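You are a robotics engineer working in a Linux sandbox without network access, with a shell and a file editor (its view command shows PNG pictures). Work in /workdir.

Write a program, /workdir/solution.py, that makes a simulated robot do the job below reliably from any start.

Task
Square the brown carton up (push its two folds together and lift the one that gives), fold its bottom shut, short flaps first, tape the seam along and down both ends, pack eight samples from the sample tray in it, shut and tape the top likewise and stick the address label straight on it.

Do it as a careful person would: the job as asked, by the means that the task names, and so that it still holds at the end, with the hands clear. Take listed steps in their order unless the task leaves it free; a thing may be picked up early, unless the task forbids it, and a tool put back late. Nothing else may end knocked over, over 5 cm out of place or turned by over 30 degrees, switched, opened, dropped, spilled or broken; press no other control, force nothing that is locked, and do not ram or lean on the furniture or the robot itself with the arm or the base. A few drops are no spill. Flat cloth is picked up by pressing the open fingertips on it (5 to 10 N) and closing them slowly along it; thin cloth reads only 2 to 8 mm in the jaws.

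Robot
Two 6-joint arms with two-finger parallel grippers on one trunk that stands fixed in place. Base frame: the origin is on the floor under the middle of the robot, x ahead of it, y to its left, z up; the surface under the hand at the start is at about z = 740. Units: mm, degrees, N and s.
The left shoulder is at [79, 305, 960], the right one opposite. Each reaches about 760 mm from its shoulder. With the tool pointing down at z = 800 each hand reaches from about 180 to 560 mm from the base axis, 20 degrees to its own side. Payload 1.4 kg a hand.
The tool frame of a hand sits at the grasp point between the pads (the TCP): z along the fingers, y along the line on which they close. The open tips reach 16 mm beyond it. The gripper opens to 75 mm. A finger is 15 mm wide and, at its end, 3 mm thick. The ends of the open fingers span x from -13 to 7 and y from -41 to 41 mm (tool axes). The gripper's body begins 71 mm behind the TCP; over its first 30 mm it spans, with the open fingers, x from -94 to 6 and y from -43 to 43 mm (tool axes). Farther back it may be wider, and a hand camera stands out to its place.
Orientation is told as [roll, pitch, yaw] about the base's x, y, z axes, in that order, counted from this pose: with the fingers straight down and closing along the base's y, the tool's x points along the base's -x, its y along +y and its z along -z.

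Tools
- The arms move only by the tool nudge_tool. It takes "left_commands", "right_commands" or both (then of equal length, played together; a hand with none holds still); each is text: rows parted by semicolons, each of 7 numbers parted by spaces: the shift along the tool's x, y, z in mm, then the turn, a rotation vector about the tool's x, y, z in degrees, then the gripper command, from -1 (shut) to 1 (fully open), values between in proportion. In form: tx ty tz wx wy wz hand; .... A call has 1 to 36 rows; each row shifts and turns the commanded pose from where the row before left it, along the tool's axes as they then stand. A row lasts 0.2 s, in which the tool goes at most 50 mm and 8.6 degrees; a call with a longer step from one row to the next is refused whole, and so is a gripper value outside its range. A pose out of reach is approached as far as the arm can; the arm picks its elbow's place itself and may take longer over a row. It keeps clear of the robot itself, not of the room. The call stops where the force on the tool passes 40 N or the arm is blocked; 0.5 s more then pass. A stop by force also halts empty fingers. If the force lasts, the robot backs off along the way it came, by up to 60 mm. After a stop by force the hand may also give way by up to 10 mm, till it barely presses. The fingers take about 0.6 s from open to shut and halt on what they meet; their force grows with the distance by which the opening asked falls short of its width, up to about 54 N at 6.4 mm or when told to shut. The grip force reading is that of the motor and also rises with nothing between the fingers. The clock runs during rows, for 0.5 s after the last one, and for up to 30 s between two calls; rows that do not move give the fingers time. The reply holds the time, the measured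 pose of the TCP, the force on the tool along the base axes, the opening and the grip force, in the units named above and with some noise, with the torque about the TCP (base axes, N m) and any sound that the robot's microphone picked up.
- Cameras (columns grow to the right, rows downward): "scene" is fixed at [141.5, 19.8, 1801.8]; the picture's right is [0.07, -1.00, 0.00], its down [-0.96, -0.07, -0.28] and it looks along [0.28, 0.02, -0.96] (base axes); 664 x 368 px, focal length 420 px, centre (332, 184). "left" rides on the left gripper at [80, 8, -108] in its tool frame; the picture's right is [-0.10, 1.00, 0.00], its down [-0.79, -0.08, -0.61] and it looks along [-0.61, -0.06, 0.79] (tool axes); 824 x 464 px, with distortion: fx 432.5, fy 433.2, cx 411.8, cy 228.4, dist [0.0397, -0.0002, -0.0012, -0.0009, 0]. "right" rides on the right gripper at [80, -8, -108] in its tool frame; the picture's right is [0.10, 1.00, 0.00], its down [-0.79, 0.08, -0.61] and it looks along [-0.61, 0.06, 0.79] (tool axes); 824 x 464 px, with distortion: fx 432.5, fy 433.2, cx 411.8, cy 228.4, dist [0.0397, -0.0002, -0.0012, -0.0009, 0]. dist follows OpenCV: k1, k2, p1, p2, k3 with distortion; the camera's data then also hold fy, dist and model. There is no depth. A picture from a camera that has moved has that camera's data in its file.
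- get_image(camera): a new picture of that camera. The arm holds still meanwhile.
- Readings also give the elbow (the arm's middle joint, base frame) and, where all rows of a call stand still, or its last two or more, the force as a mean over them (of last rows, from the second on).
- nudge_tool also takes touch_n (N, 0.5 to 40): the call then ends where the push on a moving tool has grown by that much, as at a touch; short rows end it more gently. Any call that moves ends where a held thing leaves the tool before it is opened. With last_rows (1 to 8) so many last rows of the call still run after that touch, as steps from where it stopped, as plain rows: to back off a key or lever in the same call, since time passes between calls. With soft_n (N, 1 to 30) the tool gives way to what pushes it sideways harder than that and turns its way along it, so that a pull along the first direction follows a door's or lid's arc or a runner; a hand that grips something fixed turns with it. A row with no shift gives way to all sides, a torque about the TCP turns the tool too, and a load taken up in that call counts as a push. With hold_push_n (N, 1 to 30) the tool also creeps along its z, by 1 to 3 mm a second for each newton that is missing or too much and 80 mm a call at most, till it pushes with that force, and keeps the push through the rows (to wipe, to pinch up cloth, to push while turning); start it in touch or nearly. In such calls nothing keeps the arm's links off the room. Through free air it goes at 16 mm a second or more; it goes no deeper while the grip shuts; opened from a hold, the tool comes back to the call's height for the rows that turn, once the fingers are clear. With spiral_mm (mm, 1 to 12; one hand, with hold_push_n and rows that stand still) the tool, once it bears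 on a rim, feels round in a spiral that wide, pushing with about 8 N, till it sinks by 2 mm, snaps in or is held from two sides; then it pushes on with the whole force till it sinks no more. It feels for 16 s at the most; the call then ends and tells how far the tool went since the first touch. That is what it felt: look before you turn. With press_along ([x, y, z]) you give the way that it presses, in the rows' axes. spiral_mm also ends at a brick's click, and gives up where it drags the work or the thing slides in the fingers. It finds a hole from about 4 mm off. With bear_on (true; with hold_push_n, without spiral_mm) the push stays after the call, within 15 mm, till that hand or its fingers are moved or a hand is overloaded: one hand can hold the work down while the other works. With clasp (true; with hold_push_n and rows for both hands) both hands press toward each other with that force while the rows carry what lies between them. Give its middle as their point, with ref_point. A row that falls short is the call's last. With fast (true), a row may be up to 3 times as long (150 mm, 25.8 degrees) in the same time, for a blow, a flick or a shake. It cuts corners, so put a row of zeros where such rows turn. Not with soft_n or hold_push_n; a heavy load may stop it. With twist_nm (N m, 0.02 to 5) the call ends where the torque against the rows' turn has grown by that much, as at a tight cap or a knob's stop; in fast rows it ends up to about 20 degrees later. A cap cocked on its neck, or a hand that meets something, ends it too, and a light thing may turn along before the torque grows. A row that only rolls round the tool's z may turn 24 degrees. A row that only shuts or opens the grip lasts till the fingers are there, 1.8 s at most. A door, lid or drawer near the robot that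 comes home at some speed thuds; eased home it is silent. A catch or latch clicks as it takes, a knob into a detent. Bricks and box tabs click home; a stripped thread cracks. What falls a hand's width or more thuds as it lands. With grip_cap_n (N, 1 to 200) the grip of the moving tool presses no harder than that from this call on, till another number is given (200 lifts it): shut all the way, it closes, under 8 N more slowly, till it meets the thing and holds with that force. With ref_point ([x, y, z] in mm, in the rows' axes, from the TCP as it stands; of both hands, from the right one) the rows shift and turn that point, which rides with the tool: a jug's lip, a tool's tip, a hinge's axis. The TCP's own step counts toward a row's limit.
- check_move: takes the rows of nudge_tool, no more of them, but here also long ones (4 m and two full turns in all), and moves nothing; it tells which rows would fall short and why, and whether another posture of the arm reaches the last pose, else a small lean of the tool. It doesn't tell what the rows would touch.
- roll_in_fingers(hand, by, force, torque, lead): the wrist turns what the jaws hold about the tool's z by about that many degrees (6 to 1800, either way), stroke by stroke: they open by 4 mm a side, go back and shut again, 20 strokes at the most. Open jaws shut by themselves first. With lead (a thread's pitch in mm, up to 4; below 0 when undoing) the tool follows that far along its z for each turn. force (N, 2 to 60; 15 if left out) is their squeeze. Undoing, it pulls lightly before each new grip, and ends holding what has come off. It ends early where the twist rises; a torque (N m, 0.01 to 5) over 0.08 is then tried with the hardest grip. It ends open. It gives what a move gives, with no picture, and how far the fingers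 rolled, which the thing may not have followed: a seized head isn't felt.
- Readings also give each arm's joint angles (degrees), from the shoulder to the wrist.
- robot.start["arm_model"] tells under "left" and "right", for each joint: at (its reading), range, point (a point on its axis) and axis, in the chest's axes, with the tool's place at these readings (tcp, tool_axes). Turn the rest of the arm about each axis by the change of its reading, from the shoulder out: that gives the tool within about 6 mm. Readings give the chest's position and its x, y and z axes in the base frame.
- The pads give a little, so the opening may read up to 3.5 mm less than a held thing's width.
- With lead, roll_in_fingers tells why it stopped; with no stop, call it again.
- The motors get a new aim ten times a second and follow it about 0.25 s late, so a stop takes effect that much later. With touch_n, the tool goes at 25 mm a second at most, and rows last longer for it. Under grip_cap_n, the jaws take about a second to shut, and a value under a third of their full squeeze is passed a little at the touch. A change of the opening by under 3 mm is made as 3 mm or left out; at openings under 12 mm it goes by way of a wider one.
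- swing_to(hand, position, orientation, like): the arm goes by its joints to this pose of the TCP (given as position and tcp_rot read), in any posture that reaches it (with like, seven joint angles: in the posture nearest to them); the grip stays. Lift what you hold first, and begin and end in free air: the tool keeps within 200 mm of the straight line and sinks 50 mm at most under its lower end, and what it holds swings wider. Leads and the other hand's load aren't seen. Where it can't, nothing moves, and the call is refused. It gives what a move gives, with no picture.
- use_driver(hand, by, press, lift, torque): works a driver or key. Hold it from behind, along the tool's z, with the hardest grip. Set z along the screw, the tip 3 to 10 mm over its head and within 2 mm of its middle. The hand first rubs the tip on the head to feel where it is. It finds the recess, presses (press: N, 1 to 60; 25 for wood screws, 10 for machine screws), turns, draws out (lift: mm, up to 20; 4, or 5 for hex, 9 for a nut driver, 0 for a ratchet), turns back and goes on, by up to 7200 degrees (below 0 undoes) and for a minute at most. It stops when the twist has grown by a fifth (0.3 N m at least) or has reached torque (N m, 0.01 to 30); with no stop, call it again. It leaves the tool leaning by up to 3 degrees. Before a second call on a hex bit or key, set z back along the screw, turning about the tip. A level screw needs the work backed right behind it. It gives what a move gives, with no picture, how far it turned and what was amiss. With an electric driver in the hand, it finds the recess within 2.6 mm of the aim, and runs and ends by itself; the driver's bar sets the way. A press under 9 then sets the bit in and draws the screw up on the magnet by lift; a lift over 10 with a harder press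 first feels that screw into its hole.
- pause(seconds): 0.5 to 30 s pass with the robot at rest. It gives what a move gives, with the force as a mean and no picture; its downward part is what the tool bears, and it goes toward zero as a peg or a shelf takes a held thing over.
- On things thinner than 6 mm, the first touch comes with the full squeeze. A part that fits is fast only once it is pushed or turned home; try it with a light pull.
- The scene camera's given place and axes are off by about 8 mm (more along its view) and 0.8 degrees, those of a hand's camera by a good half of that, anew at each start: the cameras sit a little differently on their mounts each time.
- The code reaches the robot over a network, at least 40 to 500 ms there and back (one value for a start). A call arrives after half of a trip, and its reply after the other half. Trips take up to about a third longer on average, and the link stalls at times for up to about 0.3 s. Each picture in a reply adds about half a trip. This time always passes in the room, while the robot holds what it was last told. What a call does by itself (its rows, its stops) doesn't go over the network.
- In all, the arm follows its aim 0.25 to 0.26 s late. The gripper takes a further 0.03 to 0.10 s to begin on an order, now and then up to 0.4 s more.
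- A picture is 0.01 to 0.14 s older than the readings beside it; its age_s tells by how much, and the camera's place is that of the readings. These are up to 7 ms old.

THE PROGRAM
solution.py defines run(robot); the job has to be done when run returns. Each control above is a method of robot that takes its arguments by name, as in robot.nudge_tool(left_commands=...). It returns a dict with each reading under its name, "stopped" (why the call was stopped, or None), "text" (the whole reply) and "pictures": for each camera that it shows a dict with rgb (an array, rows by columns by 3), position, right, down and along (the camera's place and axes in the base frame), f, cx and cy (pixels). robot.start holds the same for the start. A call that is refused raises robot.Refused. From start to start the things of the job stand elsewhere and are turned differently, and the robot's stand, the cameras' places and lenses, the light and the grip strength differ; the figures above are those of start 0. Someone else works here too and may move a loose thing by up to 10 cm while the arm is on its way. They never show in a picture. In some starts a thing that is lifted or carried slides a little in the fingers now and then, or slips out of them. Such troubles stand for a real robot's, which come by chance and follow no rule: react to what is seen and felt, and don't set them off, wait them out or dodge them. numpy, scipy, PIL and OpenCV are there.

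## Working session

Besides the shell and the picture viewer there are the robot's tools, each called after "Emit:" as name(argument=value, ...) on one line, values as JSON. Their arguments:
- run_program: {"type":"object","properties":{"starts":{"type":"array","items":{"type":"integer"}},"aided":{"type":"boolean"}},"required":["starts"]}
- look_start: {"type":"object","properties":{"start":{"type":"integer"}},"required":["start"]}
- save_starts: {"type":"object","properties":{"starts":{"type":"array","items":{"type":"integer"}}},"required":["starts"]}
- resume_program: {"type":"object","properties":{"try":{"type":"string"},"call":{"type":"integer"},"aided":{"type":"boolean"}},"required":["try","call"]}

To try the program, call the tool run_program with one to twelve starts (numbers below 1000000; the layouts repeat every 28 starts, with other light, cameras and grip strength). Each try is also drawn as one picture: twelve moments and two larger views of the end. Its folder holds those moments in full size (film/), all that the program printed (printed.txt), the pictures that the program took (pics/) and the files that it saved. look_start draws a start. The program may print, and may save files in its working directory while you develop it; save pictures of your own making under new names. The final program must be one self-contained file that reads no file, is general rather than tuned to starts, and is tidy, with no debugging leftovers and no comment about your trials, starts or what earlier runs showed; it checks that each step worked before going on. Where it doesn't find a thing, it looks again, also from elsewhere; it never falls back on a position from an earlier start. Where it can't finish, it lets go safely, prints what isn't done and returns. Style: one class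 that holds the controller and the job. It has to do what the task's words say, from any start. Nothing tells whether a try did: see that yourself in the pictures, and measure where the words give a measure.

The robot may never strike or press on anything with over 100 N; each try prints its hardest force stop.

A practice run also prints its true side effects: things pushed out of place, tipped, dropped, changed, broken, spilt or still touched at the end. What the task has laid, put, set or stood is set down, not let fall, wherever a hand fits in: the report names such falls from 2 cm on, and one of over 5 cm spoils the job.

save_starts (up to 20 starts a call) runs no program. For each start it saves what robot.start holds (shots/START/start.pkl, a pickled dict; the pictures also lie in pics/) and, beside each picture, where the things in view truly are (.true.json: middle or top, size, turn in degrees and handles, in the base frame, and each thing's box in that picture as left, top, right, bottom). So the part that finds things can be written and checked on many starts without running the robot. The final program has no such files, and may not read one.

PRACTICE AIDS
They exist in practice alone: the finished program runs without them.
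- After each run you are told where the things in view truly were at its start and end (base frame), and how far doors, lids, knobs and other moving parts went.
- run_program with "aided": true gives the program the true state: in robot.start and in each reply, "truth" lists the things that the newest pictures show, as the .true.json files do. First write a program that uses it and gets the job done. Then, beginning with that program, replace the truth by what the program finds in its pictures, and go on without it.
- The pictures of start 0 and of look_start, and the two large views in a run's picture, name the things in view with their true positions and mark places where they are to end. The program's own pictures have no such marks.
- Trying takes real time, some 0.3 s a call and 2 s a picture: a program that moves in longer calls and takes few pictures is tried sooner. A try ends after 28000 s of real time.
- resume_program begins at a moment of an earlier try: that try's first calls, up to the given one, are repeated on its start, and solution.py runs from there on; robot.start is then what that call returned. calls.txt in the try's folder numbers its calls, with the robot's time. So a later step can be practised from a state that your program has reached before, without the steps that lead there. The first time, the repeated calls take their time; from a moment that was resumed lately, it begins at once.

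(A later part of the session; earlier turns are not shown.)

```bash
cd /workdir && cat src/c_vision.py src/e_see.py
```

```text
# Usual size of an arm's errors: joint zeros, shift and tilt of its base, shift and turn of its camera, zoom (%).
ERROR_SIZES = vec(1.2, 0.8, 0.8, 2.5, 2.5, 2.5, 10, 10, 5, 0.6, 0.6, 4, 4, 10, 0.4, 0.4, 0.4, 0.3)


def project(view, points):
    seen = (points - view.centre) @ view.axes @ view.lens.T
    return seen[..., :2] / np.maximum(seen[..., 2:], 5)


def sight(view, pixels):
    return unit(np.insert(np.asarray(pixels, float), 2, 1, axis=-1) @ np.linalg.inv(view.lens).T @ view.axes.T)


def matches(views):
    """Spots that two views share, as rows of: the two views' numbers, the pixel in one, the pixel in the other."""
    sift, found, rows = cv2.SIFT_create(600, contrastThreshold=0.015), {}, []
    for number, view in enumerate(views):
        spots, looks = sift.detectAndCompute(cv2.cvtColor(view.rgb, cv2.COLOR_RGB2GRAY), np.uint8(view.free))
        if len(spots) > 1:
            found[number] = np.array([point.pt for point in spots]) - 0.25, np.sqrt(looks / looks.sum(1, keepdims=True))
    for a, b in combinations(found, 2):
        unlike = 1 - found[a][1] @ found[b][1].T
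        best, two = unlike.argmin(1), np.partition(unlike, 1, axis=1)
        sure = (unlike.argmin(0)[best] == np.arange(len(best))) & (two[:, 0] < 0.6 * two[:, 1])
        rows += [(a, b, *found[a][0][i], *found[b][0][best[i]]) for i in np.flatnonzero(sure)]
    return np.array(rows)


def misses(views, rows):
    """By how many pixels the two lines of sight of each match pass each other."""
    a, b = rows[:, :2].T.astype(int)
    centres = np.array([view.centre for view in views])
    casts = np.array([view.axes @ np.linalg.inv(view.lens) for view in views])
    one, other = (unit(np.einsum('nij,nj->ni', casts[k], np.insert(pixels, 2, 1, axis=1)))
                  for k, pixels in ((a, rows[:, 2:4]), (b, rows[:, 4:])))
    first, second = np.cross(centres[a] - centres[b], one), np.cross(centres[a] - centres[b], other)
    return views[0].lens[0, 0] * (first * other).sum(1) / np.hypot(norm(first), norm(second))


def camera_axes(shot):
    return np.column_stack([shot['right'], shot['down'], shot['along']])


def cover(view, bodies, shrink=1):
    """The pixels that convex bodies cover, in a picture `shrink` times smaller."""
    mask = np.zeros(view.rgb[::shrink, ::shrink].shape[:2], np.uint8)
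    for body in bodies:
        corners = np.clip(project(view, body), -5000, 5000) * 8 / shrink
        cv2.fillConvexPoly(mask, cv2.convexHull(np.int32(corners.round())), 1, shift=3)
    return mask


def shade(view, colour):
    """A picture that is above zero where the view has this colour."""
    if colour not in view.shades:
        r, g, b = cv2.split(cv2.GaussianBlur(np.float32(view.rgb * view.balance), (0, 0), 0.8))
        red = np.minimum(0.75 * r - 2 * g + b, r - 1.3 * b) - 3
        view.shades[colour] = {'red': red, 'card': np.minimum(r - 1.55 * b - 3, -red), 'white': g - 150,
                               'tape': np.minimum(r - 2.5 * b - 3, -red), 'tray': np.minimum(1.1 * b - r, 140 - g)}[colour]
    return view.shades[colour]


def pick(picture, pixels):
    """A picture's values at an array of pixels, zero outside it."""
    pixels = np.float32(pixels)
    return cv2.remap(np.float32(picture), pixels.reshape(len(pixels), -1, 2), None,
                     cv2.INTER_LINEAR).reshape(pixels.shape[:-1])


def share(views, colour, points):
    """For each point, the share of the views of it that show this colour there."""
    seen, hits = 1e-6, 0
    for view in views:
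        pixels = project(view, points)
        weight = pick(view.free, pixels) * unit(points - view.centre)[..., 2] ** 2
        seen, hits = seen + weight, hits + weight * (pick(shade(view, colour), pixels) > 0)
    return hits / seen


CELL = 4
PLAN = np.stack(np.meshgrid(np.arange(100, 780, CELL), np.arange(-720, 720, CELL), 0.0, indexing='ij'), -1)[:, :, 0]


def search(views, colour, shape, headings, count):
    """The places and headings at which a shape best matches a plan of its colour."""
    plan = np.float32(share(views, colour, PLAN + Z * np.mean([body[:, 2].max() for body in shape(0, 0, 0)])))
    scores = []
    for heading in headings:
        inside = np.zeros((131, 131), np.uint8)
        for body in shape(0, 0, heading):
            cv2.fillConvexPoly(inside, cv2.convexHull(np.int32(np.round(body[:, 1::-1] / CELL + 65))), 1)
        around = cv2.dilate(inside, np.ones((9, 9), np.uint8)) - inside
        scores.append(cv2.filter2D(plan, -1, inside / inside.sum() - around / around.sum(),
                                   borderType=cv2.BORDER_CONSTANT))
    scores = np.array(scores)
    for _ in range(count):
        k, i, j = np.unravel_index(scores.argmax(), scores.shape)
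        if scores[k, i, j] > 0.2:
            yield np.r_[PLAN[i, j, :2], headings[k]]
        scores[:, norm(PLAN - PLAN[i, j]) < 40] = -1


def outline(view, bodies, colour, reach):
    """Points along the outline of some bodies, each with the nearest end of their colour across it."""
    corners = np.vstack(bodies)
    pixels, edges, first = project(view, corners), [], 0
    if np.min((corners - view.centre) @ view.axes[:, 2]) < 20:
        return None
    for body in bodies:
        hull = first + cv2.convexHull(np.float32(pixels[first:first + len(body)]), returnPoints=False)[:, 0]
        for a, b in zip(hull, np.roll(hull, 1)):
            count = min(int(norm(pixels[a] - pixels[b]) / 10) + 1, 30)
            edges += [(a, b, (k + 0.5) / count) for k in range(count)]
        first += len(body)
    a, b, t = map(np.array, zip(*edges))
    spots = project(view, corners[a] + t[:, None] * (corners[b] - corners[a]))
    out = unit(pixels[b] - pixels[a]) @ [[0, 1], [-1, 0]]
    shown = (pick(view.free, spots) == 1) & (pick(cover(view, bodies), spots + 3 * out) == 0)
    steps = np.arange(-reach, reach + 1)
    lines = spots[:, None] + steps[:, None] * out[:, None]
    values = pick(shade(view, colour), lines)
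    ends = (values[:, :-1] > 0) & (values[:, 1:] <= 0) & (pick(view.free, lines)[:, 1:] == 1)
    kept = np.flatnonzero(shown & ends.any(1))
    k = np.where(ends, abs(steps[:-1] + 0.5), np.inf).argmin(1)[kept]
    found = lines[kept, k] + (values[kept, k] / (values[kept, k] - values[kept, k + 1]))[:, None] * out[kept]
    return Record(view=view, a=a[kept], b=b[kept], t=t[kept, None], out=out[kept], found=found, shown=shown.sum())


def outlines(views, bodies, colour, reach):
    return [rim for rim in (outline(view, bodies, colour, reach) for view in views) if rim and rim.shown]


def gaps(rims, bodies):
    """By how many pixels the bodies' outlines lie beyond the ones found."""
    corners = np.vstack(bodies)
    return np.concatenate([[]] + [
        ((project(rim.view, corners[rim.a] + rim.t * (corners[rim.b] - corners[rim.a])) - rim.found) * rim.out).sum(1)
        for rim in rims])


def improve(fault, x, scale):
    """One step of a robust fit; x counts in usual sizes from a first guess."""
    miss = fault(x)
    slopes = np.array([fault(x + 0.01 * change) - miss for change in np.eye(len(x))]) / 0.01
    weighted = slopes * 0.2 / (scale + miss ** 2 / scale) ** 2
    return x - np.linalg.solve(weighted @ slopes.T + np.eye(len(x)), weighted @ miss + x)


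def fit(views, colour, shape, guess, spread, reach=30):
    """The numbers at which a shape best fits its colour's outline, and the share of the outline that agrees."""
    x = np.zeros(len(guess))
    for width in np.geomspace(reach, 4, 7).astype(int):
        rims = outlines(views, shape(*guess + x * spread), colour, width)
        x = improve(lambda y: gaps(rims, shape(*guess + y * spread)), x, width / 2)
    agreed = np.sum(abs(gaps(rims, shape(*guess + x * spread))) < 3)
    return guess + x * spread, agreed / max(sum(rim.shown for rim in rims), 15)


THINGS = {'carton': ('card', flat_shape, range(-150, -29, 5)), 'gun': ('red', gun_shape, range(-60, 61, 6)),
          'label': ('white', label_shape, range(-30, 31, 10)), 'sample': ('red', cap_shape, [0])}


def spot(views, name, tries=4):
    """Where things of one kind lie, as x, y and heading, the best fit first."""
    colour, shape, headings = THINGS[name]
    fits = [fit(views, colour, shape, guess, vec(10, 10, 5), 16)
            for guess in search(views, colour, shape, headings, tries)]
    found = []
    for numbers, agreed in sorted(fits, key=lambda result: -result[1]):
        if agreed > 0.4 and all(norm(numbers[:2] - other[:2]) > 35 for other in found):
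            found.append(numbers)
    return found


def tray_under(views, point):
    """Points along the rim of the tray that lies under a point."""
    plan = share(views, 'tray', PLAN + (TABLE + 8) * Z) + share(views, 'red', PLAN + SAMPLE_TOP * Z)
    patches = cv2.findContours(cv2.morphologyEx(np.uint8(plan > 0.5), cv2.MORPH_OPEN, np.ones((3, 3))),
                               cv2.RETR_EXTERNAL, cv2.CHAIN_APPROX_SIMPLE)[0]
    patch = max(map(cv2.convexHull, patches),
                key=lambda hull: cv2.pointPolygonTest(hull, (point[1::-1] - PLAN[0, 0, 1::-1]) / CELL, True))
    corners = cv2.boxPoints(cv2.minAreaRect(patch))[:, ::-1] * CELL + PLAN[0, 0, :2]
    return np.linspace(corners, np.roll(corners, 1, 0), 40).reshape(-1, 2)

    # Seeing

    def look(self, camera):
        shot = self.robot.get_image(camera=camera)['pictures'][camera]
        lens = np.array([[shot['f'], 0, shot['cx'] - 0.5], [0, shot.get('fy', shot['f']), shot['cy'] - 0.5], [0, 0, 1]])
        rgb = np.ascontiguousarray(shot['rgb'], np.uint8)
        rgb, inside = (cv2.undistort(picture, lens, vec(*shot.get('dist', [0] * 5)))
                       for picture in (rgb, np.full(rgb.shape[:2], 255, np.uint8)))
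        view = Record(camera=camera, rgb=rgb, given_lens=lens, balance=self.balance[camera], shades={})
        if camera in HANDS:
            shift, turn = self.mounts[camera]
            R = camera_axes(shot) @ turn.T
            view.q = solve(camera, shot['position'] - R @ shift, R)
        self.seat(view)
        parts = [part for hand in HANDS for part in self.arm_shape(hand)[:3 if hand == camera else None]]
        hidden = cover(view, [part for part in parts if np.mean((part - view.centre) @ view.axes[:, 2]) > 30])
        view.free = cv2.dilate(hidden | (inside < 255), np.ones((11, 11), np.uint8)) == 0
        return view

    def arm_shape(self, hand):
        p, R = self.where(hand, NONE)
        joints = chain(hand, solve(hand, p, R))[2]
        return ([p + body @ R.T for body in hand_bodies(self.opening(hand))]
                + [np.vstack([end + block(*[(-30, 30)] * 3) for end in joints[k:k + 2]]) for k in (1, 2, 3)])

    def seat(self, view):
        """Set the true place of a view's camera from the errors found."""
        errors, (shift, turn) = self.errors[view.camera], self.mounts[view.camera]
        p, R = place(view.camera, view.q, errors) if view.camera in HANDS else (errors[6:9], rotation(errors[:3]))
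        view.centre = p + (R if view.camera in HANDS else np.eye(3)) @ (shift + turn @ errors[11:14])
        view.axes = R @ turn @ rotation(errors[14:17])
        view.lens = view.given_lens * vec(1 + errors[17] / 100, 1 + errors[17] / 100, 1)

    def vantage(self, hand, target, distance, slope, around=0):
        """A goal from which the hand's camera looks down at a target, which shows above the open fingers."""
        R = rz(outward(hand, target) - SIDE[hand] * around) @ ry(slope - 66) @ DOWN
        return pose(target, R, 75, self.mounts[hand][0] + distance * ry(-24) @ Z)

    def survey(self):
        """Look over the table from many postures, to find the robot's own errors and the things of the job."""
        views = []
        for hand in HANDS:
            self.anchor(hand, HOME)
        for last, q in zip([HOME, *SURVEY], [*SURVEY, HOME]):
            self.play({hand: [self.posture(hand, last + t * (q - last)) for t in shares(abs(q - last).max() / 6)]
                       for hand in HANDS})
            views += [self.look(hand) for hand in HANDS]
        views.append(self.look('scene'))
        self.calibrate(views, [], (30, 15, 8, 4, 2, 1, 0.6, 0.6))
        self.balance_colours(views)
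        for looks in (((75, -25), (70, 30)), ((60, 0), (80, 50)), ((55, -40), (65, 15))):
            found = self.find_things(views)
            targets = {'left': np.mean(found['sample'] or [vec(450, 350, 0)], axis=0),
                       'right': np.mean(found['label'] + found['gun'] or [vec(450, -350, 0)], axis=0)}
            for slope, around in looks:
                self.travel(**{hand: self.vantage(hand, vec(*targets[hand][:2], SAMPLE_TOP), 300, slope, around)
                               for hand in HANDS})
                views += [self.look(hand) for hand in HANDS]
            for scales in ((4, 2, 1), (2, 1, 0.6)):
                found = self.find_things(views)
                self.calibrate(views, [(name, numbers) for name in found for numbers in found[name]], scales)
            found = self.find_things(views)
            if all(found.values()) and len(found['sample']) >= 8:
                break
        else:
            raise RuntimeError('I do not find the carton, the tape gun, the label and eight samples')
        self.carton, self.gun, self.label = flat_carton(*found['carton'][0]), found['gun'][0], found['label'][0]
        self.samples = [numbers[:2] for numbers in found['sample']]
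        self.trays = {'left': tray_under(views, np.mean(self.samples, axis=0)), 'right': tray_under(views, self.gun)}

    def find_things(self, views):
        found = {name: spot(views, name)[:1] for name in ('carton', 'gun', 'label')}
        found['sample'] = [cap for cap in spot(views, 'sample', 14)
                           if all(norm(cap[:2] - gun[:2]) > 170 for gun in found['gun'])][:8]
        return found

    def calibrate(self, views, things, scales):
        """Find the errors of the arms and cameras at which the views agree with each other and with known shapes."""
        rows, count = matches(views), len(CAMERAS) * len(ERROR_SIZES)

        def shapes(x):
            return [THINGS[name][1](*numbers + 10 * change)
                    for (name, numbers), change in zip(things, x[count:].reshape(-1, 3))]

        def fault(x):
            self.errors = dict(zip(CAMERAS, x[:count].reshape(len(CAMERAS), -1) * ERROR_SIZES))
            for view in views:
                self.seat(view)
            return np.concatenate([misses(views, near)] + [gaps(*pair) / 2 for pair in zip(rims, shapes(x))])
        x = np.r_[np.ravel([self.errors[camera] / ERROR_SIZES for camera in CAMERAS]), np.zeros(3 * len(things))]
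        for scale in scales:
            near = rows[abs(misses(views, rows)) < 4 * scale]
            rims = [outlines(views, bodies, THINGS[name][0], int(2 + 4 * scale))
                    for (name, _), bodies in zip(things, shapes(x))]
            x = improve(fault, x, scale)
            fault(x)
        self.goal = {hand: self.posture(hand, self.sent[hand]) for hand in HANDS}

    def balance_colours(self, views):
        """Scale each camera's colours so that the carton, the brownest wide thing before the robot, looks alike."""
        points = block(range(260, 580, 10), range(-200, 200, 10), (TABLE,))
        for camera, balance in self.balance.items():
            colours = np.vstack([
                np.column_stack([pick(plane, project(view, points)) for plane in cv2.split(view.rgb)])
                [pick(view.free, project(view, points)) == 1] for view in views if view.camera == camera])
            colours = colours[(colours[:, 0] > 90) & (colours[:, 0] < 1.55 * colours[:, 1])]
            colours /= colours[:, :1]
            brown = np.median(colours[colours[:, 2] < np.percentile(colours[:, 2], 30)], axis=0)
            balance[:] = vec(1, 0.78, 0.51) / brown

    def find_carton(self, **expected):
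        """Look at the carton from both sides, and from elsewhere if it does not show as expected."""
        self.carton = carton = altered(self.carton, **expected)

        def posed(x, y, heading, corner, *upper):
            return altered(carton, middle=vec(x, y, 0), heading=heading, corner=corner, upper=vec(*upper))
        guess = np.r_[carton.middle[:2], carton.heading, carton.corner, carton.upper]
        spread = vec(40, 40, 15, 10 * (carton.corner > 2), *[12 * (carton.on == 'flaps')] * 4)
        middle = np.vstack(carton_shape(carton)).mean(0)
        for slope, around in ((42, 10), (48, 35), (36, -10)):
            self.travel(**{hand: self.vantage(hand, middle + 30 * SIDE[hand] * Y, 380, slope, around) for hand in HANDS})
            views = [self.look(camera) for camera in CAMERAS]
            best, most = None, 0
            for offset in [NONE] + [rz(a) @ X * far for far in (45, 95) for a in range(0, 360, 45)]:
                numbers, agreed = fit(views, 'card', lambda *n: carton_shape(posed(*n)),
                                      guess + np.pad(offset, (0, 5)), spread, 40)
                if agreed > most:
                    best, most = numbers, agreed
                if most > 0.75:
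                    break
            if most > 0.55:
                self.carton = posed(*best)
                self.carton.middle = np.mean(carton_shape(self.carton)[::3], axis=(0, 1))
                return views
        raise RuntimeError('the carton does not show as it should')
```

```bash
cd /workdir && cat dev/mk.py dev/wrap.py dev/hook0.py dev/ed.py dev/dry.py dev/dry2.py dev/calls.py; ls dev; ls -d */ ; ls tries 2>/dev/null | tail -5
```

```text
# mk.py final | mk.py FIRST LAST [run-folder-glob]   (resume: state after stage FIRST-1 of that run)
import sys, glob, pickle, base64, zlib, os
os.chdir('/workdir'); src = ''.join(open(f).read() for f in sorted(glob.glob('src/*.py')))
if sys.argv[1] != 'final':
    a, b = int(sys.argv[1]), int(sys.argv[2]); st = None
    if a:
        d = glob.glob('runs/' + sys.argv[3])[0]; raw = pickle.load(open(d + '/states.pkl', 'rb'))[a - 1]; st = base64.b64encode(zlib.compress(raw)); print('resume', d, 'call', pickle.loads(raw)[0])
    src += open('dev/wrap.py').read() + 'FIRST, LAST, STATE = %d, %d, %r\nHOOK = %r\n' % (a, b, st, open('dev/hook.py').read())
open('solution.py', 'w').write(src); compile(src, 'solution.py', 'exec')


# ---------------- development harness (not in the final file)
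import pickle, base64, zlib, traceback, time, sys
np.set_printoptions(precision=1, suppress=True, linewidth=190)
def I(v): return ','.join('%d' % round(x) for x in np.ravel(v))
def F1(v): return ','.join('%.1f' % x for x in np.ravel(v))
LOG = open('log.txt', 'w')
def say(*a): print(*a, file=LOG); LOG.flush()
class Spy:
    def __init__(s, robot, n): s.r, s.n, s.start, s.Refused, s.truth, s.data = robot, n, robot.start, robot.Refused, robot.start.get('truth', []), []
    def __getattr__(s, k):
        def f(**kw):
            r = getattr(s.r, k)(**kw); s.n += 1; s.truth = r.get('truth', s.truth)
            fr = [x for x in traceback.extract_stack()[:-1] if x.name not in ('play', 'move', 'travel', 'run', '<module>', 'wait', 'look', '<listcomp>', 'g', '<lambda>', 'jaws')][-1]
            j = s.job; d = dict(n=s.n, call=k, at='%s:%d' % (fr.name, fr.lineno), r={a: b for a, b in r.items() if a != 'pictures'}, cam=kw.get('camera'), hands=[h for h in HANDS if h + '_commands' in kw or kw.get('hand') == h], sent=dict(j.sent), goal={h: vars(g) for h, g in j.goal.items()})
            if k != 'get_image':
                j.reply = r; d['where'] = {h: j.where(h, j.goal[h].at) for h in HANDS}
            s.data.append(d)
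            return r
        return f
    def T(s, name): return ([t for t in s.truth if t['name'].endswith(name)] + [None])[0]
def run(robot):
    state = pickle.loads(zlib.decompress(base64.b64decode(STATE))) if STATE else None
    spy = Spy(robot, state[0] if state else 0)
    if state:
        job = Packer.__new__(Packer); vars(job).update(state[1]); job.robot = spy
    else: job = Packer(spy)
    spy.job = job; states = {}; globals()['SPY'] = spy
    exec(HOOK, globals(), dict(job=job))
    try:
        for k, (name, step) in list(enumerate(job.steps()))[FIRST:LAST + 1]:
            say('== %d %s #%d t%.0f' % (k, name, spy.n, job.reply['time'])); step()
            keep = {a: b for a, b in vars(job).items() if a not in ('robot', 'views', 'scene')}; keep['reply'] = {a: b for a, b in job.reply.items() if a not in ('pictures', 'truth')}
            states[k] = pickle.dumps((spy.n, keep)); pickle.dump(states, open('states.pkl', 'wb'))
        say('== done #%d t%.0f' % (spy.n, job.reply['time'])); print('done')
    except Exception as e:
        msg = 'FAIL #%d %r %s' % (spy.n, e, [(f.name, f.lineno) for f in traceback.extract_tb(e.__traceback__)][1:6]); say(msg); print(msg)
        for cam in ('scene',) + HANDS: spy.get_image(camera=cam)
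    pickle.dump(spy.data, open('data.pkl', 'wb'))
def after(job, name, fn):
    old = getattr(Packer, name)
    def g(self, *a, **k):
        r = old(self, *a, **k)
        try: fn(self, r, *a)
        except Exception as e: say('hook', name, repr(e))
        return r
    setattr(Packer, name, g)
def flaps(): return ' '.join('%s%s:%.0f' % (t['name'].split()[2][0], t['name'].split()[3][0], t['now']) for t in SPY.truth if t['name'].endswith(('flap', 'left wall')))
globals()['flaps'] = flaps
oldfit = fit
def fit2(*a, oldfit=oldfit, **k):
    r = oldfit(*a, **k); SPY.fits = getattr(SPY, '__dict__').get('fits', []) + [r[1]]; return r
globals()['fit'] = fit2
def fc(j, r):
    c = j.carton; t = SPY.T('brown carton')
    say('#%d carton' % SPY.n, I(c.middle), 'hd %.1f cor %.1f' % (c.heading, c.corner), I(c.upper), 'ok %.2f/%d' % (max(SPY.fits), len(SPY.fits)), '| T', t and (I(t['centre']), t['yaw']), flaps()); SPY.fits = []
after(job, 'find_carton', fc)
def sv(j, r): say('gun', F1(j.gun), 'label', F1(j.label), 'corr', I(j.corridor(450))); SPY.fits = []
after(job, 'survey', sv)
import glob
def sub(a, b, n=1):
    hit = [f for f in glob.glob('/workdir/src/*.py') + ['/workdir/dev/' + x for x in ('dry.py', 'dry2.py', 'wrap.py', 'hook.py', 'off.py')] if a in open(f).read()]
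    assert hit and (n == 0 or (len(hit) == 1 and open(hit[0]).read().count(a) == n)), (a, hit)
    for f in hit: s = open(f).read(); open(f, 'w').write(s.replace(a, b))
def redef(name, text):
    import re
    for f in glob.glob('/workdir/src/*.py'):
        s = open(f).read(); m = re.search(r'^( *)def %s\(.*\n(?:(?:\1 +.*)?\n)*' % name, s, re.M)
        if m:
            old = m.group(0); open(f, 'w').write(s.replace(old, (text.strip('\n') + old[len(old.rstrip('\n')):]) if text else '')); return
    raise KeyError(name)
# dry.py FIRST LAST starts... : kinematic dry run with believed states; reports reach shortfalls and hand collisions
exec(open('/workdir/dev/off.py').read()); import traceback
class Fake:
    Refused = KeyError
    def __init__(s, st):
        s.start = pickle.load(open('shots/%d/start.pkl' % st, 'rb')); s.P = {h: chain(h, HOME)[:2] for h in HANDS}; s.g = dict.fromkeys(HANDS, 75); s.t = 0
    def rep(s):
        r = dict(stopped=None, text='heard: rip snap', time=s.t)
        for h, (p, R) in s.P.items():
            M = R @ DOWN; r.update({h + '_position': p, h + '_tcp_rot': [bearing((M[2, 2], M[2, 1])), -np.degrees(np.arcsin(M[2, 0])), bearing(M[:, 0])], h + '_force': [0, 0, 0], h + '_grip_width': max(s.g[h], WIDTH.get(next((f.name for f in traceback.extract_stack()[::-1] if f.name in WIDTH), 0), 0))})
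        return r
    def nudge_tool(s, **kw):
        for h in s.P:
            rows = [np.array(r.split(), float) for r in kw.get(h + '_commands', '').split(';') if r]
            for v in rows:
                assert norm(v[:3]) <= 50 and norm(v[3:6]) <= 8.6, v
                p, R = s.P[h]; s.P[h] = (p + R @ v[:3], R @ rotation(v[3:6])); s.g[h] = (v[6] + 1) * 37.5; n = len(rows)
        s.t += n * .2 + .8; return s.rep()
    def pause(s, seconds): s.t += seconds; return s.rep()
    def swing_to(s, hand, position, orientation, like): s.P[hand] = chain(hand, np.delete(like, 2))[:2]; return s.rep()
WIDTH = {'pinch': 3, 'take_gun': 20, 'pick': 43, 'stow': 43}
def dense(b): b = np.array(b); return np.vstack([b] + [b[i] + t * (b[j] - b[i]) for i, j in combinations(range(len(b)), 2) for t in (.33, .67)])
def site(): return '/'.join('%s:%d' % (f.name, f.lineno) for f in [f for f in traceback.extract_stack() if f.filename == '<string>' and f.name not in ('move', 'both', 'jaws', '<lambda>', 'play')][-2:])
class Dry(Packer):
    def survey(s):
        [s.anchor(h, HOME) for h in HANDS]; l = LAY[s.st]; c = l['brown carton']; s.carton = flat_carton(*(vec(*c['centre']) + rz(c['yaw']) @ vec(75, 0, 0))[:2], c['yaw']); s.label = vec(*l['address label']['centre'][:2], 0); s.gun = s.label + [-9, 146, 0]
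        J = np.array([x['centre'] if isinstance(x, dict) else x for x in l['samples']], float)[:, :2]; s.samples = list(J); (cx, cy), (w, h), a = cv2.minAreaRect(np.float32(J))
        rim = lambda r: np.linspace(cv2.boxPoints(r), np.roll(cv2.boxPoints(r), 1, 0), 40).reshape(-1, 2)
        s.trays = {'left': rim(((cx, cy), (330, 190) if w > h else (190, 330), a)), 'right': rim(((s.label[0] - 5, s.label[1] + 73), (340, 290), 0))}
    def find_carton(s, **e):
        s.carton = c = altered(s.carton, **e)
        if c.corner == 2 and s.goal['left'].grip == 30: c.middle = sum(s.where(h)[0] for h in HANDS) / 2; c.heading = -90
        c.upper = vec(*c.upper); c.middle = np.mean(carton_shape(c)[::3], axis=(0, 1)); s.travel(**{h: s.vantage(h, np.vstack(carton_shape(c)).mean(0) + 30 * SIDE[h] * Y, 380, 42, 10) for h in HANDS}); return []
    def command(s, h, g):
        q = s.joints(h, g); p, R = place(h, q, s.errors[h]); rec = lambda k, v: s.bad.__setitem__((site(), h[0], k), max(v, s.bad.get((site(), h[0], k), -99))) if s.on else 0
        e, a = norm(p - g.p + (R - g.R) @ g.at), norm(turn_of(R @ g.R.T))
        if e > 3: rec('short', e)
        if a > 4: rec('turn J%d' % (np.minimum(q - LOW, HIGH - q).argmin() + 1), a)
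        P = p + np.vstack([dense(b) for b in hand_bodies(s.grip[h])]) @ R.T; s.pts[h] = P
        def over(name, xy, top):
            d = np.minimum(-xy, top - P[:, 2]).max()
            if d > -4 and not any(k in site() for k in SKIP.get(name, ())): rec(name, d)
        for j in s.samples: over('jar', norm(P[:, :2] - j) - 23, 791)
        over('roll', norm(P[:, :2] - s.gun[:2] - [36, 9]) - 55, 803); over('feeder', abs(P[:, :2] - s.label[:2] - [26, 0]).max(1) - 60, 820); over('table', -99, 726)
        over('wall', s.label[1] + 1080 - 45 - P[:, 1], 2000); over('leaflet', s.label[0] + 270 + 0.3 * (P[:, 2] - 740) - P[:, 0], 1010)
        if 'travel' in site() and s.carton.corner > 2:
            A = rz(s.carton.heading); C = np.vstack(carton_shape(s.carton)) @ A; over('carton', np.maximum(C.min(0) - P @ A, P @ A - C.max(0))[:, :2].max(1), C[:, 2].max())
        if len(s.pts) == 2:
            from scipy.spatial import cKDTree
            d = cKDTree(s.pts['left']).query(s.pts['right'])[0].min()
            if d < 25: rec('hands', -d)
        return Packer.command(s, h, g)
SKIP = {'jar': ('pick',), 'feeder': ('label',), 'roll': ('gun',)}
exec(open('dev/dry2.py').read())
ALL = {}
for st in map(int, sys.argv[3:]):
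    job = Dry(Fake(st)); job.st, job.bad, job.pts = st, {}, {}
    for k, (name, step) in enumerate(job.steps()[:int(sys.argv[2]) + 1]): job.on = k >= int(sys.argv[1]); step()
    for k, v in job.bad.items(): ALL.setdefault(k, []).append('%d:%.0f' % (st, v))
print('t', job.robot.t)
for k, v in ALL.items(): print(*k, ' '.join(v))

# calls.py glob [from to] [filter]: one line per call
exec(open('/workdir/dev/off.py').read()); a, b = map(int, sys.argv[2:4]) if len(sys.argv) > 3 else (0, 9999)
for d in sorted(glob.glob('runs/' + sys.argv[1])):
    print(d)
    for c in data(d):
        if a <= c['n'] <= b and 'where' in c and (len(sys.argv) < 5 or any(k in c['at'] for k in sys.argv[4:])):
            r = c['r']; o = []
            for h in c['hands']:
                g = c['goal'][h]; p, R = c['where'][h]; o.append('%s %s e%s F%s w%.0f' % (h[0].upper(), I(p), I(p - g['p'] - g['R'] @ g['at']), I(r[h + '_force']), r[h + '_grip_width']))
            print(c['n'], c['at'], *o, ' '.join('%s%s:%.0f' % (t['name'].split()[2][0], t['name'].split()[3][0], t['now']) for t in r.get('truth', []) if t['name'].endswith(('flap', 'left wall')) and abs(t['now']) > 0.5), *[l[6:] for l in r['text'].split('\n') if l.startswith('heard')], (r['stopped'] or '')[:80], *[str(r[k])[:100] for k in r if 'out of reach' in k])
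b.sh
base.py
cal1.py
cal2.py
cal3.py
calls.py
ctl.py
dry.py
dry2.py
e1.py
e10.py
e11.py
e12.py
e13.py
e14.py
e15.py
e16.py
e17.py
e18.py
e19.py
e2.py
e20.py
e21.py
e22.py
e3.py
e4.py
e5.py
e6.py
e7.py
e8.py
e9.py
ed.py
g.py
gd.py
h.py
hook.py
hook0.py
lay.py
layouts.pkl
mk.py
mont.py
mounts.pkl
off.py
show.sh
v.py
wrap.py
dev/
pics/
runs/
shots/
src/
start0/
tmp/
```

```bash
cd /workdir && sed -n '/^def run/,$p' dev/e20.py; grep -n "def clasp" -A14 dev/e20.py; cat dev/off.py; ls runs | tail -12
```

```text
def run(robot):
    c = Ctl(robot); HS = ('left', 'right'); c.quiet = True
    def st():
        t = c.T('inside'); w = c.T('brown carton'); c.say(c.robot.n, t and I(t['top']), t and t['yaw'], w and (I(w['centre']), w['yaw'], w.get('tilt')), 'F', I(c.force('left')), I(c.force('right')))
    def both(ws, **k): c.go(**{h: [clasp(h, V(*w[0]), rz(w[1]), *w[2:], half=78.5) for w in ws] for h in HS}, **k); st()
    C = V(424, -41, 866); D = V(455, -30, 0)
    c.jgo(**{h: clasp(h, C, rz(18), -50, 40, half=78.5) for h in HS}); c.pic('scene')
    both([(C, 18, -50, 0), (C, 18, -50, 0, 4)], step=8)
    both([(D + V(0, 0, 872), 0, -50, 0, 4), (D + V(0, 0, 866), 0, -50, 0, 4), (D + V(0, 0, 866), 0, -50, 12)], step=8)
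    for z0, z1, zm in ((866, 853.5, 925), (853.5, 804, 885)):
        both([(D + V(0, 0, z0), 0, -66, 20), (D + V(0, 0, z0), 0, -66, 0), (D + V(0, 0, z0), 0, -66, 0, 6)], step=8)
        both([(D + V(0, 0, zm), 0, a, 0, 6) for a in np.linspace(-66, -20, 6)], step=15); c.pic('scene')
        both([(D + V(0, 0, z), 0, a, 0, 6) for a, z in zip(np.linspace(-20, 24, 6), zm + (z1 + 12 - zm) * np.linspace(0, 1, 6) ** 2)], step=15)
        both([(D + V(0, 0, z1 - 4), 0, 24, 0, 6)], step=5)
        both([(D + V(0, 0, z1 - 2), 0, 24, 0), (D + V(0, 0, z1), 0, 24, 20)], step=5); c.pic('scene'); c.pic('left')
        if z0 > 860: both([(D + V(0, 0, z1), 0, a, 20) for a in np.linspace(24, -66, 8)])
9:def clasp(h, cen, M, pitch, gap=0, F=0, kap=43, at=(0, 0), g=0.3):
10-    s = -1 if h == 'left' else 1; k = np.radians(kap)
11-    R = M @ ry(pitch) @ frame(V(0, s * np.cos(k), -np.sin(k)), x=V(0, -s, -1)); t = V(-5, 0, 16)
12-    return load(h, cen + M @ V(at[0], -s * (113.5 + gap), at[1]) + V(0, 0, dz[h]) - R @ t, R, M @ V(0, s * F, 0), t) + (g,)
13-GRIP, ROLLER = V(-93, -17, 0), V(125, -54, 0)
14-def gun(roller, head, om, gam=0, grip=GRIP):
15-    """tool pose for roller centre, heading of travel, handle elevation"""
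16-    d = rz(head) @ V(1, 0, 0); u = V(0, 0, 1); o = np.radians(om)
17-    x = -(d * np.cos(o) + u * np.sin(o)); y = u * np.cos(o) - d * np.sin(o); G = np.column_stack([x, y, np.cross(x, y)])
18-    return roller + G @ (grip - ROLLER), G @ rpy(0, -gam, 0)
19-ROLLER = V(140, -50, 0)
20-def gunl(roller, head, om, gam=20, F=(0, 0, 0), grip=GRIP):
21-    p, R = gun(roller, head, om, gam, grip); T = rpy(0, -gam, 0).T
22-    q = ik('right', p, R)[0]; W = sum(np.r_[f, np.cross(R @ T @ (a - grip) / 1000, f)] for f, a in ((V(*F), ROLLER), (V(0, 0, 4.6), V(10, 0, -6))))
23-    return fk('right', q + np.degrees(jac('right', q).T @ W / STIFF))
24:def clasp(h, cen, M, pitch, gap=0, F=0, kap=43, at=(0, 0), g=0.3, half=113.5):
25-    s = -1 if h == 'left' else 1; k = np.radians(kap)
26-    R = M @ ry(pitch) @ frame(V(0, s * np.cos(k), -np.sin(k)), x=V(0, -s, -1)); t = V(-5, 0, 16)
27-    return load(h, cen + M @ V(at[0], -s * (half + gap), at[1]) + V(0, 0, dz[h]) - R @ t, R, M @ V(0, s * F, 0), t) + (g,)
28-def run(robot):
29-    c = Ctl(robot); HS = ('left', 'right'); c.quiet = True
30-    def st():
31-        t = c.T('inside'); w = c.T('brown carton'); c.say(c.robot.n, t and I(t['top']), t and t['yaw'], w and (I(w['centre']), w['yaw'], w.get('tilt')), 'F', I(c.force('left')), I(c.force('right')))
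32-    def both(ws, **k): c.go(**{h: [clasp(h, V(*w[0]), rz(w[1]), *w[2:], half=78.5) for w in ws] for h in HS}, **k); st()
33-    C = V(424, -41, 866); D = V(455, -30, 0)
34-    c.jgo(**{h: clasp(h, C, rz(18), -50, 40, half=78.5) for h in HS}); c.pic('scene')
35-    both([(C, 18, -50, 0), (C, 18, -50, 0, 4)], step=8)
36-    both([(D + V(0, 0, 872), 0, -50, 0, 4), (D + V(0, 0, 866), 0, -50, 0, 4), (D + V(0, 0, 866), 0, -50, 12)], step=8)
37-    for z0, z1, zm in ((866, 853.5, 925), (853.5, 804, 885)):
38-        both([(D + V(0, 0, z0), 0, -66, 20), (D + V(0, 0, z0), 0, -66, 0), (D + V(0, 0, z0), 0, -66, 0, 6)], step=8)
# offline helpers: load sources, replay pictures of a run
import glob, json, pickle, time, os, sys
os.chdir('/workdir'); exec(''.join(open(f).read() for f in sorted(glob.glob('src/*.py'))))
np.set_printoptions(precision=1, suppress=True, linewidth=190)
def I(v): return ','.join('%d' % round(x) for x in np.ravel(v))
def F1(v): return ','.join('%.1f' % x for x in np.ravel(v))
def folder(g): return sorted(glob.glob('runs/' + g))[-1]
def data(d): return pickle.load(open(d + '/data.pkl', 'rb'))
def shot(fn):
    j = json.load(open(fn[:-4] + '.json')); j['rgb'] = cv2.imread(fn)[..., ::-1]; j['position'] = np.array(j['position']); return j
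class Replay:
    def __init__(s, d): s.d = d; s.start = pickle.load(open('shots/%d/start.pkl' % (int(d.split('start')[1]) % 28), 'rb'))
    def get_image(s, camera): return {'pictures': {camera: shot(s.fn)}}
def pics(d): return [f for f in sorted(glob.glob(d + '/pics/*.png')) if '/000_' not in f]
def views(job, files):
    out = []
    for fn in files:
        job.robot.fn = fn; v = job.look(fn.split('_')[-1][:-4]); v.fn = fn; out.append(v)
    return out
def sheet(ims, cols=3, w=500):
    ims = [cv2.resize(np.ascontiguousarray(i), (w, w * 464 // 824), interpolation=cv2.INTER_AREA) for i in ims]
    while len(ims) % cols: ims.append(ims[0] * 0)
    cv2.imwrite('tmp/a.png', np.vstack([np.hstack(ims[i:i + cols]) for i in range(0, len(ims), cols)])[..., ::-1])
LAY = pickle.load(open('dev/layouts.pkl', 'rb'))
def draw(v, bodies, colour, reach=4):
    im = np.ascontiguousarray(v.rgb).copy(); r = outline(v, bodies, colour, reach)
    if r:
        for b in bodies: cv2.polylines(im, [cv2.convexHull(np.int32(project(v, b) * 8))], True, (0, 80, 255), 1, cv2.LINE_AA, 3)
        for p in r.found: cv2.circle(im, np.int32(p * 8), 16, (0, 255, 0), -1, cv2.LINE_AA, 3)
    return im
054_start22
054_start25
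055_start16
055_start22
055_start3
055_start4
055_start7
055_start8
056_start16
056_start22
056_start7
057_start22
```

```bash
cd /workdir && python dev/calls.py '056*16*' 60 120 | cut -c1-200; python dev/calls.py '057*' 88 130 | cut -c1-200
```

```text
runs/056_start16
61 find_carton:697 L 373,227,919 e-2,2,0 F2,0,1 w75 R 411,-21,917 e-2,0,-4 F2,2,1 w75 lw:2 
65 line_up:740 L 499,235,784 e0,-1,3 F0,0,0 w30 R 547,22,785 e2,2,4 F-2,-2,0 w30 lw:2 
66 both:549 L 450,211,778 e0,0,-2 F0,0,0 w30 R 451,-12,776 e1,-3,-4 F0,1,-1 w30 lw:2 
67 find_carton:697 L 374,223,918 e-1,-1,-1 F-1,0,-2 w75 R 413,-23,917 e0,-2,-4 F-1,-1,0 w75  
71 squeeze:763 L 443,302,769 e-2,2,0 F-1,0,0 w0 R 455,-97,773 e1,-3,3 F-1,0,1 w0 lw:2 
72 both:549 L 444,298,742 e-3,1,3 F-1,1,16 w0 R 455,-92,742 e0,-1,3 F0,0,13 w0 lw:2 
73 squeeze:766 L 445,297,743 e-2,0,-2 F1,0,0 w0 R 454,-91,748 e-1,0,-3 F0,0,-1 w0 lw:2 
74 both:549 L 446,286,743 e-1,-2,-1 F-1,8,-1 w0 R 457,-80,753 e2,2,-1 F1,-8,-1 w0 lw:2 
75 both:549 L 446,285,743 e-1,-3,-1 F2,19,1 w0 R 456,-79,757 e1,3,-2 F3,-17,0 w0 lw:5 
76 both:549 L 446,285,743 e-1,-3,-1 F2,19,-3 w0 R 456,-77,769 e1,2,-3 F0,-19,1 w0 lw:10 
77 both:549 L 446,287,743 e-1,-1,-1 F0,13,-2 w0 R 456,-70,794 e1,3,-3 F1,-12,1 w0 lw:19 
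78 both:549 L 450,215,746 e1,-3,2 F1,5,-1 w0 R 450,23,893 e-3,-1,1 F0,-3,5 w0 lw:106 lt:2 
79 squeeze:774 L 440,477,931 e-4,-1,-1 F-4,-2,0 w0  
80 squeeze:775 R 451,108,856 e-1,-2,13 F0,-4,12 w0  
81 squeeze:776  
82 squeeze:777 R 454,-56,888 e-1,-1,-3 F-3,0,-1 w0  
83 squeeze:778 R 453,-55,930 e-1,0,0 F-4,-1,-1 w0  
84 find_carton:697 L 321,214,989 e-3,1,-2 F2,0,1 w75 R 358,-47,991 e-1,2,-2 F2,2,0 w75 lw:90 
88 clasp:793 L 468,275,830 e-3,1,-2 F-2,0,1 w50 R 465,-50,830 e-3,-1,-1 F-1,0,3 w50 lw:90 lt:1 
89 both:549 L 466,227,833 e0,1,-1 F0,9,1 w50 R 466,-1,835 e1,0,2 F1,-9,-1 w50 lw:90 lb:2 rb:3 lt:1 
90 both:549 L 412,101,894 e2,-14,11 F-2,0,1 w50 R 412,-100,891 e2,13,8 F-3,0,-1 w50 lw:57 lb:1 rb:1 
91 both:549 L 409,120,872 e-1,-5,4 F-2,-1,2 w50 R 409,-120,870 e-1,3,1 F0,0,-1 w50 lw:45 lb:1 rb:1 
92 both:549 L 410,156,873 e0,-4,5 F-3,-1,1 w50 R 409,-158,869 e-1,0,1 F-3,0,1 w50 lw:46 lb:1 lt:1 
93 find_carton:697 L 283,145,1046 e-2,-1,1 F2,-1,2 w75 R 285,-143,1044 e1,1,-2 F2,0,1 w75 lb:1 rb:1 lw:60 
97 find_carton:697 L 348,163,1060 e-1,0,-1 F0,0,0 w75 R 346,-163,1061 e0,0,1 F-2,-1,-1 w75 lb:1 lw:60 rb:1 
101 find_carton:697 L 235,110,1027 e-3,0,0 F0,0,0 w75 R 236,-106,1026 e-1,1,-2 F2,0,1 w75 rb:1 lb:1 
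runs/057_start22
88 clasp:793 L 442,80,832 e-4,0,0 F0,0,2 w50 R 437,-244,830 e-1,-1,-2 F0,0,3 w50 lw:89 lt:1 
89 both:23 L 441,34,837 e0,3,3 F-1,3,2 w50 R 435,-197,832 e-1,-2,-1 F-1,-3,3 w50 lw:90 rb:2 lb:2 lt:1 
90 both:23 L 442,33,837 e1,2,4 F-1,8,0 w50 R 436,-196,831 e0,-1,-3 F-1,-7,0 w50 lw:90 rb:2 lb:2 lt:1 
93 both:23 L 441,33,844 e0,2,-2 F2,7,-3 w50 R 436,-196,840 e1,-1,-6 F1,-7,-4 w50 lw:90 rb:2 lb:2 lt:1 
94 both:23 L 437,41,865 e-1,3,-2 F-1,7,-2 w50 R 431,-189,862 e-1,-1,-5 F0,-7,-2 w50 lw:89 rb:2 lb:2 lt:1 
97 both:23 L 434,48,883 e0,2,-2 F-1,6,-1 w50 R 429,-183,882 e-1,-1,-3 F0,-7,-2 w50 lw:88 rb:3 lb:2 lt:1 
98 both:23 L 425,43,905 e-5,-9,6 F0,2,0 w50 R 424,-167,900 e-3,8,2 F0,-3,-1 w50 rb:2 lw:65 lb:1 
101 both:23 L 423,48,918 e-4,-12,10 F-2,2,0 w50 R 420,-158,913 e-5,9,4 F-2,-1,-1 w50 rb:2 lw:67 lb:1 
102 both:23 L 420,54,923 e-4,-13,10 F-2,1,-1 w50 R 419,-147,920 e-3,12,8 F-2,0,0 w50 lw:77 rb:1 lb:1 
105 both:23 L 418,62,923 e-2,-13,11 F-4,0,0 w50 R 417,-141,920 e-1,12,8 F-3,0,0 w50 lw:77 rb:1 lb:1 
106 both:23 L 415,68,918 e-2,-13,10 F1,0,0 w50 R 413,-133,915 e-2,12,8 F0,-1,1 w50 lw:77 rb:1 lb:1 
107 both:23 L 414,77,909 e0,-12,11 F-3,0,0 w50 R 413,-125,906 e0,13,8 F-3,0,1 w50 lw:72 rb:1 lb:1 
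108 both:23 L 411,84,894 e1,-12,10 F-3,0,1 w50 R 412,-119,892 e2,12,9 F-4,0,1 w50 lw:56 rb:1 lb:1 
```

```bash
cd /workdir && for e in 19 12 13 14 15; do echo "#### e$e"; awk '/^def run/{n=NR} {a[NR]=$0} END{for(i=n;i<=NR;i++)print a[i]}' dev/e$e.py; done; echo; cat dev/g.py | tail -22
```

```text
#### e19
def run(robot):
    c = Ctl(robot); HS = ('left', 'right')
    def st(): t = c.T('inside'); c.say(c.robot.n, c.flaps(), c.ang(), t and I(t['top']), t and t['yaw'], 'F', I(c.force('left')), I(c.force('right')), c.r['right_grip_width'])
    c.quiet = True; c.go(**{h: [(c.cmd[h][0] + V(-20, 0, 40),)] for h in HS})
    C0, C1 = V(412, -26, 927), V(440, -35, 927)
    c.jgo(left=(V(330, 300, 1000), rpy(0, 0, 0)), right=pin(C0, 97, -1, 0, 0, 55)); c.pic('scene')
    c.go(right=pin(C0, 97, -1, 0, 0), step=12); st(); c.pic('right')
    c.go(right=pin(C0, 97, -1, 0), grip_cap_n=30); st()
    c.go(right=[pin(C0 + t * (C1 - C0), 97 - 27 * t, -1, 0, down=-2) for t in np.linspace(0, 1, 8)]); c.pic('scene'); st()
    M = rz(70); k = np.radians(45); RL = M @ frame(V(-np.cos(k), 0, -np.sin(k)), x=V(0, 0, 1))
    def H(z, s=-52, y=22): return C1 + M @ V(s, y, z) - RL @ V(0, 0, 16), RL, -1
    c.jgo(left=H(100, 0)); c.go(left=[H(50), H(-8)], step=10); st(); c.pic('right'); c.pic('scene')
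    for th in (15, 30, 48):
        c.go(right=pin(C1, 70, -1, th, down=3), turn=4); st()
    c.pic('right'); c.pic('scene')
    c.go(left=[H(15, -30, 26), H(100, 20, 26)], step=15); st()
    c.jgo(left=(*c.view('left', C1 + V(-30, -30, 20), rpy(0, -30, -60), 280, 12), 1))
    c.go(right=[pin(C1, hd, -1, 48, down=0) for hd in np.linspace(70, 25, 8)]); st()
    c.go(right=[pin(C1, 25, -1, th, down=3) for th in (56, 64, 72, 76)], turn=4); st(); c.pic('left'); c.r = c.robot.pause(seconds=20); st()
    c.go(right=[pin(C1, 25, -1, th, down=1) for th in (64, 54, 44)], turn=4); st()
    c.go(right=[pin(C1, 25, -1, 44, -0.5)] * 3 + [pin(C1, 25, -1, 44, -0.5, 55)], step=12); st()
    c.go(right=[pin(C1, 25, 1, 0, 0, 55), pin(C1, 25, 1, 0, 0)], step=12); st(); c.pic('left')
    c.go(right=pin(C1, 25, 1, 0)); st()
    for ths in ((10, 20, 30), (40, 50), (60,), (68,), (76,)):
        c.go(right=[pin(C1, 25, 1, th, down=3) for th in ths], turn=4); st()
    c.pic('left'); c.r = c.robot.pause(seconds=20); st()
    c.go(right=[pin(C1, 25, 1, th, down=1) for th in (64, 54, 44)], turn=4); st()
    C2 = V(422, -45, 927)
    c.go(right=[pin(C1 + t * (C2 - C1), 25 - 13 * t, 1, 44, down=-1) for t in np.linspace(0, 1, 5)]); st()
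    c.go(right=[pin(C2, 12, 1, 44, -0.5)] * 3 + [pin(C2, 12, 1, 44, -0.5, 35)], step=12); st(); c.pic('left')
#### e12
def run(robot):
    c = Ctl(robot); HS = ('left', 'right'); C = V(422, -45, 927); M = rz(12)
    def st(): t = c.T('inside'); c.say('     ', c.flaps(), t and I(t['top']), t and t['yaw'], 'F', I(c.force('left')), I(c.force('right'))); c.tr(['gun'], ('centre', 'handles', 'foot_top_z'))
    RL = M @ rpy(0, -30, 0)
    def hold(z, y=0): return (C + M @ V(-70, y, z) - RL @ V(5, 0, 16), RL, 0.5)
    c.go(left=hold(70)); c.go(left=hold(-13), step=6); st(); c.quiet = True
    R = rpy(0, -15, 0); p = V(332, -385, 772)
    c.go(right=[(p + V(-20, 0, 150), R, 0.4), (p, R, 0.4)], step=20); c.go(right=[(p, R, -1)] * 3, grip_cap_n=200)
    c.go(right=[(p + V(0, 0, 250), R, -1)], step=20)
    def G(s, z, om, F=(0, 0, 0)): return gunl(C + M @ V(s, 0, z + 3.5 - 6), 192, om, 15, M @ V(*F))
    c.jgo(right=gun(V(560, -220, 980), 175, 55, 15)); c.jgo(right=G(145, 30, 55))
    c.quiet = False; c.go(right=G(140, -40, 66), step=10)
    c.pic('left'); c.pic('scene', ['gun']); c.r = c.robot.pause(seconds=0.5); st()
#### e13
def run(robot):
    c = Ctl(robot); HS = ('left', 'right'); C = V(422, -45, 927); M = rz(12)
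    def st():
        t = c.T('inside'); g = c.T('gun'); a, b = M.T @ (g['centre'] - C), M.T @ (g['handles'][0] - C); om = np.arctan2(b[2] - a[2], a[0] - b[0]) + np.radians(10.4)
        c.say('#%d' % c.robot.n, c.flaps(), t and I(t['top']), t and t['yaw'], 'F', I(M.T @ c.force('left')), I(M.T @ c.force('right')), 'om %.0f' % np.degrees(om), 'roller', I(a + 140 * V(np.cos(om), 0, -np.sin(om)) - 50 * V(np.sin(om), 0, np.cos(om)) - V(0, 0, 3.5)), c.r.get('sound', ''), [l for l in c.r['text'].split('\n') if not l.startswith(('left', 'right', 'chest', 'time', 'stops so far'))])
    def G(s, z, om, F=(0, 0, 0)): return gunl(C + M @ V(s + 4, -5, z + 3.5 - 10), 192, om, 15, M @ V(*F))
    c.quiet = True
    for w in ((126, -50, 68, (-4, 0, 0)), (126, -50, 68, (-9, 0, 0)), (126, -25, 68, (-9, 0, 2)), (126, 0, 66, (-9, 0, 2)), (122, 9, 62, (-8, 0, -4)), (110, 12, 60, (-3, 0, -10)), (80, 12, 60, (-3, 0, -10)), (50, 12, 62, (-3, 0, -10))):
        c.go(right=G(*w), step=5); st()
        if w[0] in (122, 80): c.pic('left'); c.pic('scene')
    c.pic('left'); c.pic('scene')
#### e14
def run(robot):
    c = Ctl(robot); c.quiet = True
    p, R = c.cmd['left']
    c.go(left=[(p + V(0, 0, 25),), (p + V(-30, 20, 60),)], step=8); c.pic('scene'); c.go(left=(p + V(-40, 170, 60),)); gst(c)
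    def B(s, y, z, g=1, k=55): R = M @ ry(-5) @ frame(V(0, -np.cos(np.radians(k)), -np.sin(np.radians(k))), x=V(0, 1, -1)); return C + M @ V(s, y, z) - R @ V(0, 0, 16), R, g
    c.jgo(left=B(0, 130, 10)); c.pic('left')
    for w in ((20, 12, 58, (-3, 0, -10)), (-40, 12, 52, (-3, 0, -10)), (-95, 12, 48, (-3, 0, -10))):
        c.go(right=G(*w), step=8); c.pic('left'); c.pic('scene'); gst(c)
    c.go(left=[B(0, 130, 30), B(0, 45, 25), B(0, 45, -4)], step=8); gst(c); c.pic('left')
#### e15
def run(robot):
    c = Ctl(robot); c.quiet = True
    def B(s, y, z, F=0, g=-1, k=60): R = M @ ry(-5) @ frame(V(0, -np.cos(np.radians(k)), -np.sin(np.radians(k))), x=V(0, 1, -1)); return load('left', C + M @ V(s, y, z) - R @ V(0, 0, 16), R, (0, 0, -F), (0, 0, 16)) + (g,)
    c.go(left=[B(40, 130, 30), B(40, 40, 25), B(40, 40, 6), B(40, 40, 6, 14)], step=8); c.pic('scene'); gst(c)
    for w in ((-108, 12, 44, (-2, 0, -5)), (-135, 14, 42, (-1, 0, 0)), (-135, 0, 40, (0, 0, 0)), (-125, 0, 38, (5, 0, 0)), (-125, -20, 38, (7, 0, -1)), (-125, -45, 38, (7, 0, -1))):
        c.go(right=G(*w), step=5); gst(c)
    for om in (42, 46, 50):
        c.go(right=G(-125, -45, om, (6, 0, -1)), step=5, turn=2); gst(c)
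    c.go(right=G(-165, -45, 50), step=5); gst(c)
    c.go(right=G(-165, 50, 45), left=(c.cmd['left'][0] + V(0, 0, 50),)); gst(c)
    c.jgo(right=(V(300, -385, 1000), rpy(0, -15, 0)))
    for tgt, R, d in ((V(-140, 0, -10), rpy(0, -25, 0), 220),):
        c.jgo(left=(*c.view('left', C + M @ tgt, R, d, 12), 1)); c.pic('left')
    c.pic('scene')

C = V(422, -45, 927); M = rz(12)
def gst(c):
    t = c.T('inside'); g = c.T('gun')
    if not g: return c.say('#%d' % c.robot.n, 'no gun')
    a, b = M.T @ (g['centre'] - C), M.T @ (g['handles'][0] - C); om = np.arctan2(b[2] - a[2], a[0] - b[0]) + np.radians(10.4)
    c.say('#%d' % c.robot.n, c.flaps(), t and I(t['top']), t and t['yaw'], 'F', I(M.T @ c.force('left')), I(M.T @ c.force('right')), 'om %.0f' % np.degrees(om), 'roller', I(a + 140 * V(np.cos(om), 0, -np.sin(om)) - 50 * V(np.sin(om), 0, np.cos(om)) - V(0, 0, 3.5)), *[l for l in c.r['text'].split('\n') if not l.startswith(('left', 'right', 'chest', 'time', 'stops so far'))])
def G(s, z, om, F=(0, 0, 0)): return gunl(C + M @ V(s + 4, -5, z + 3.5 - 10), 192, om, 15, M @ V(*F))
```

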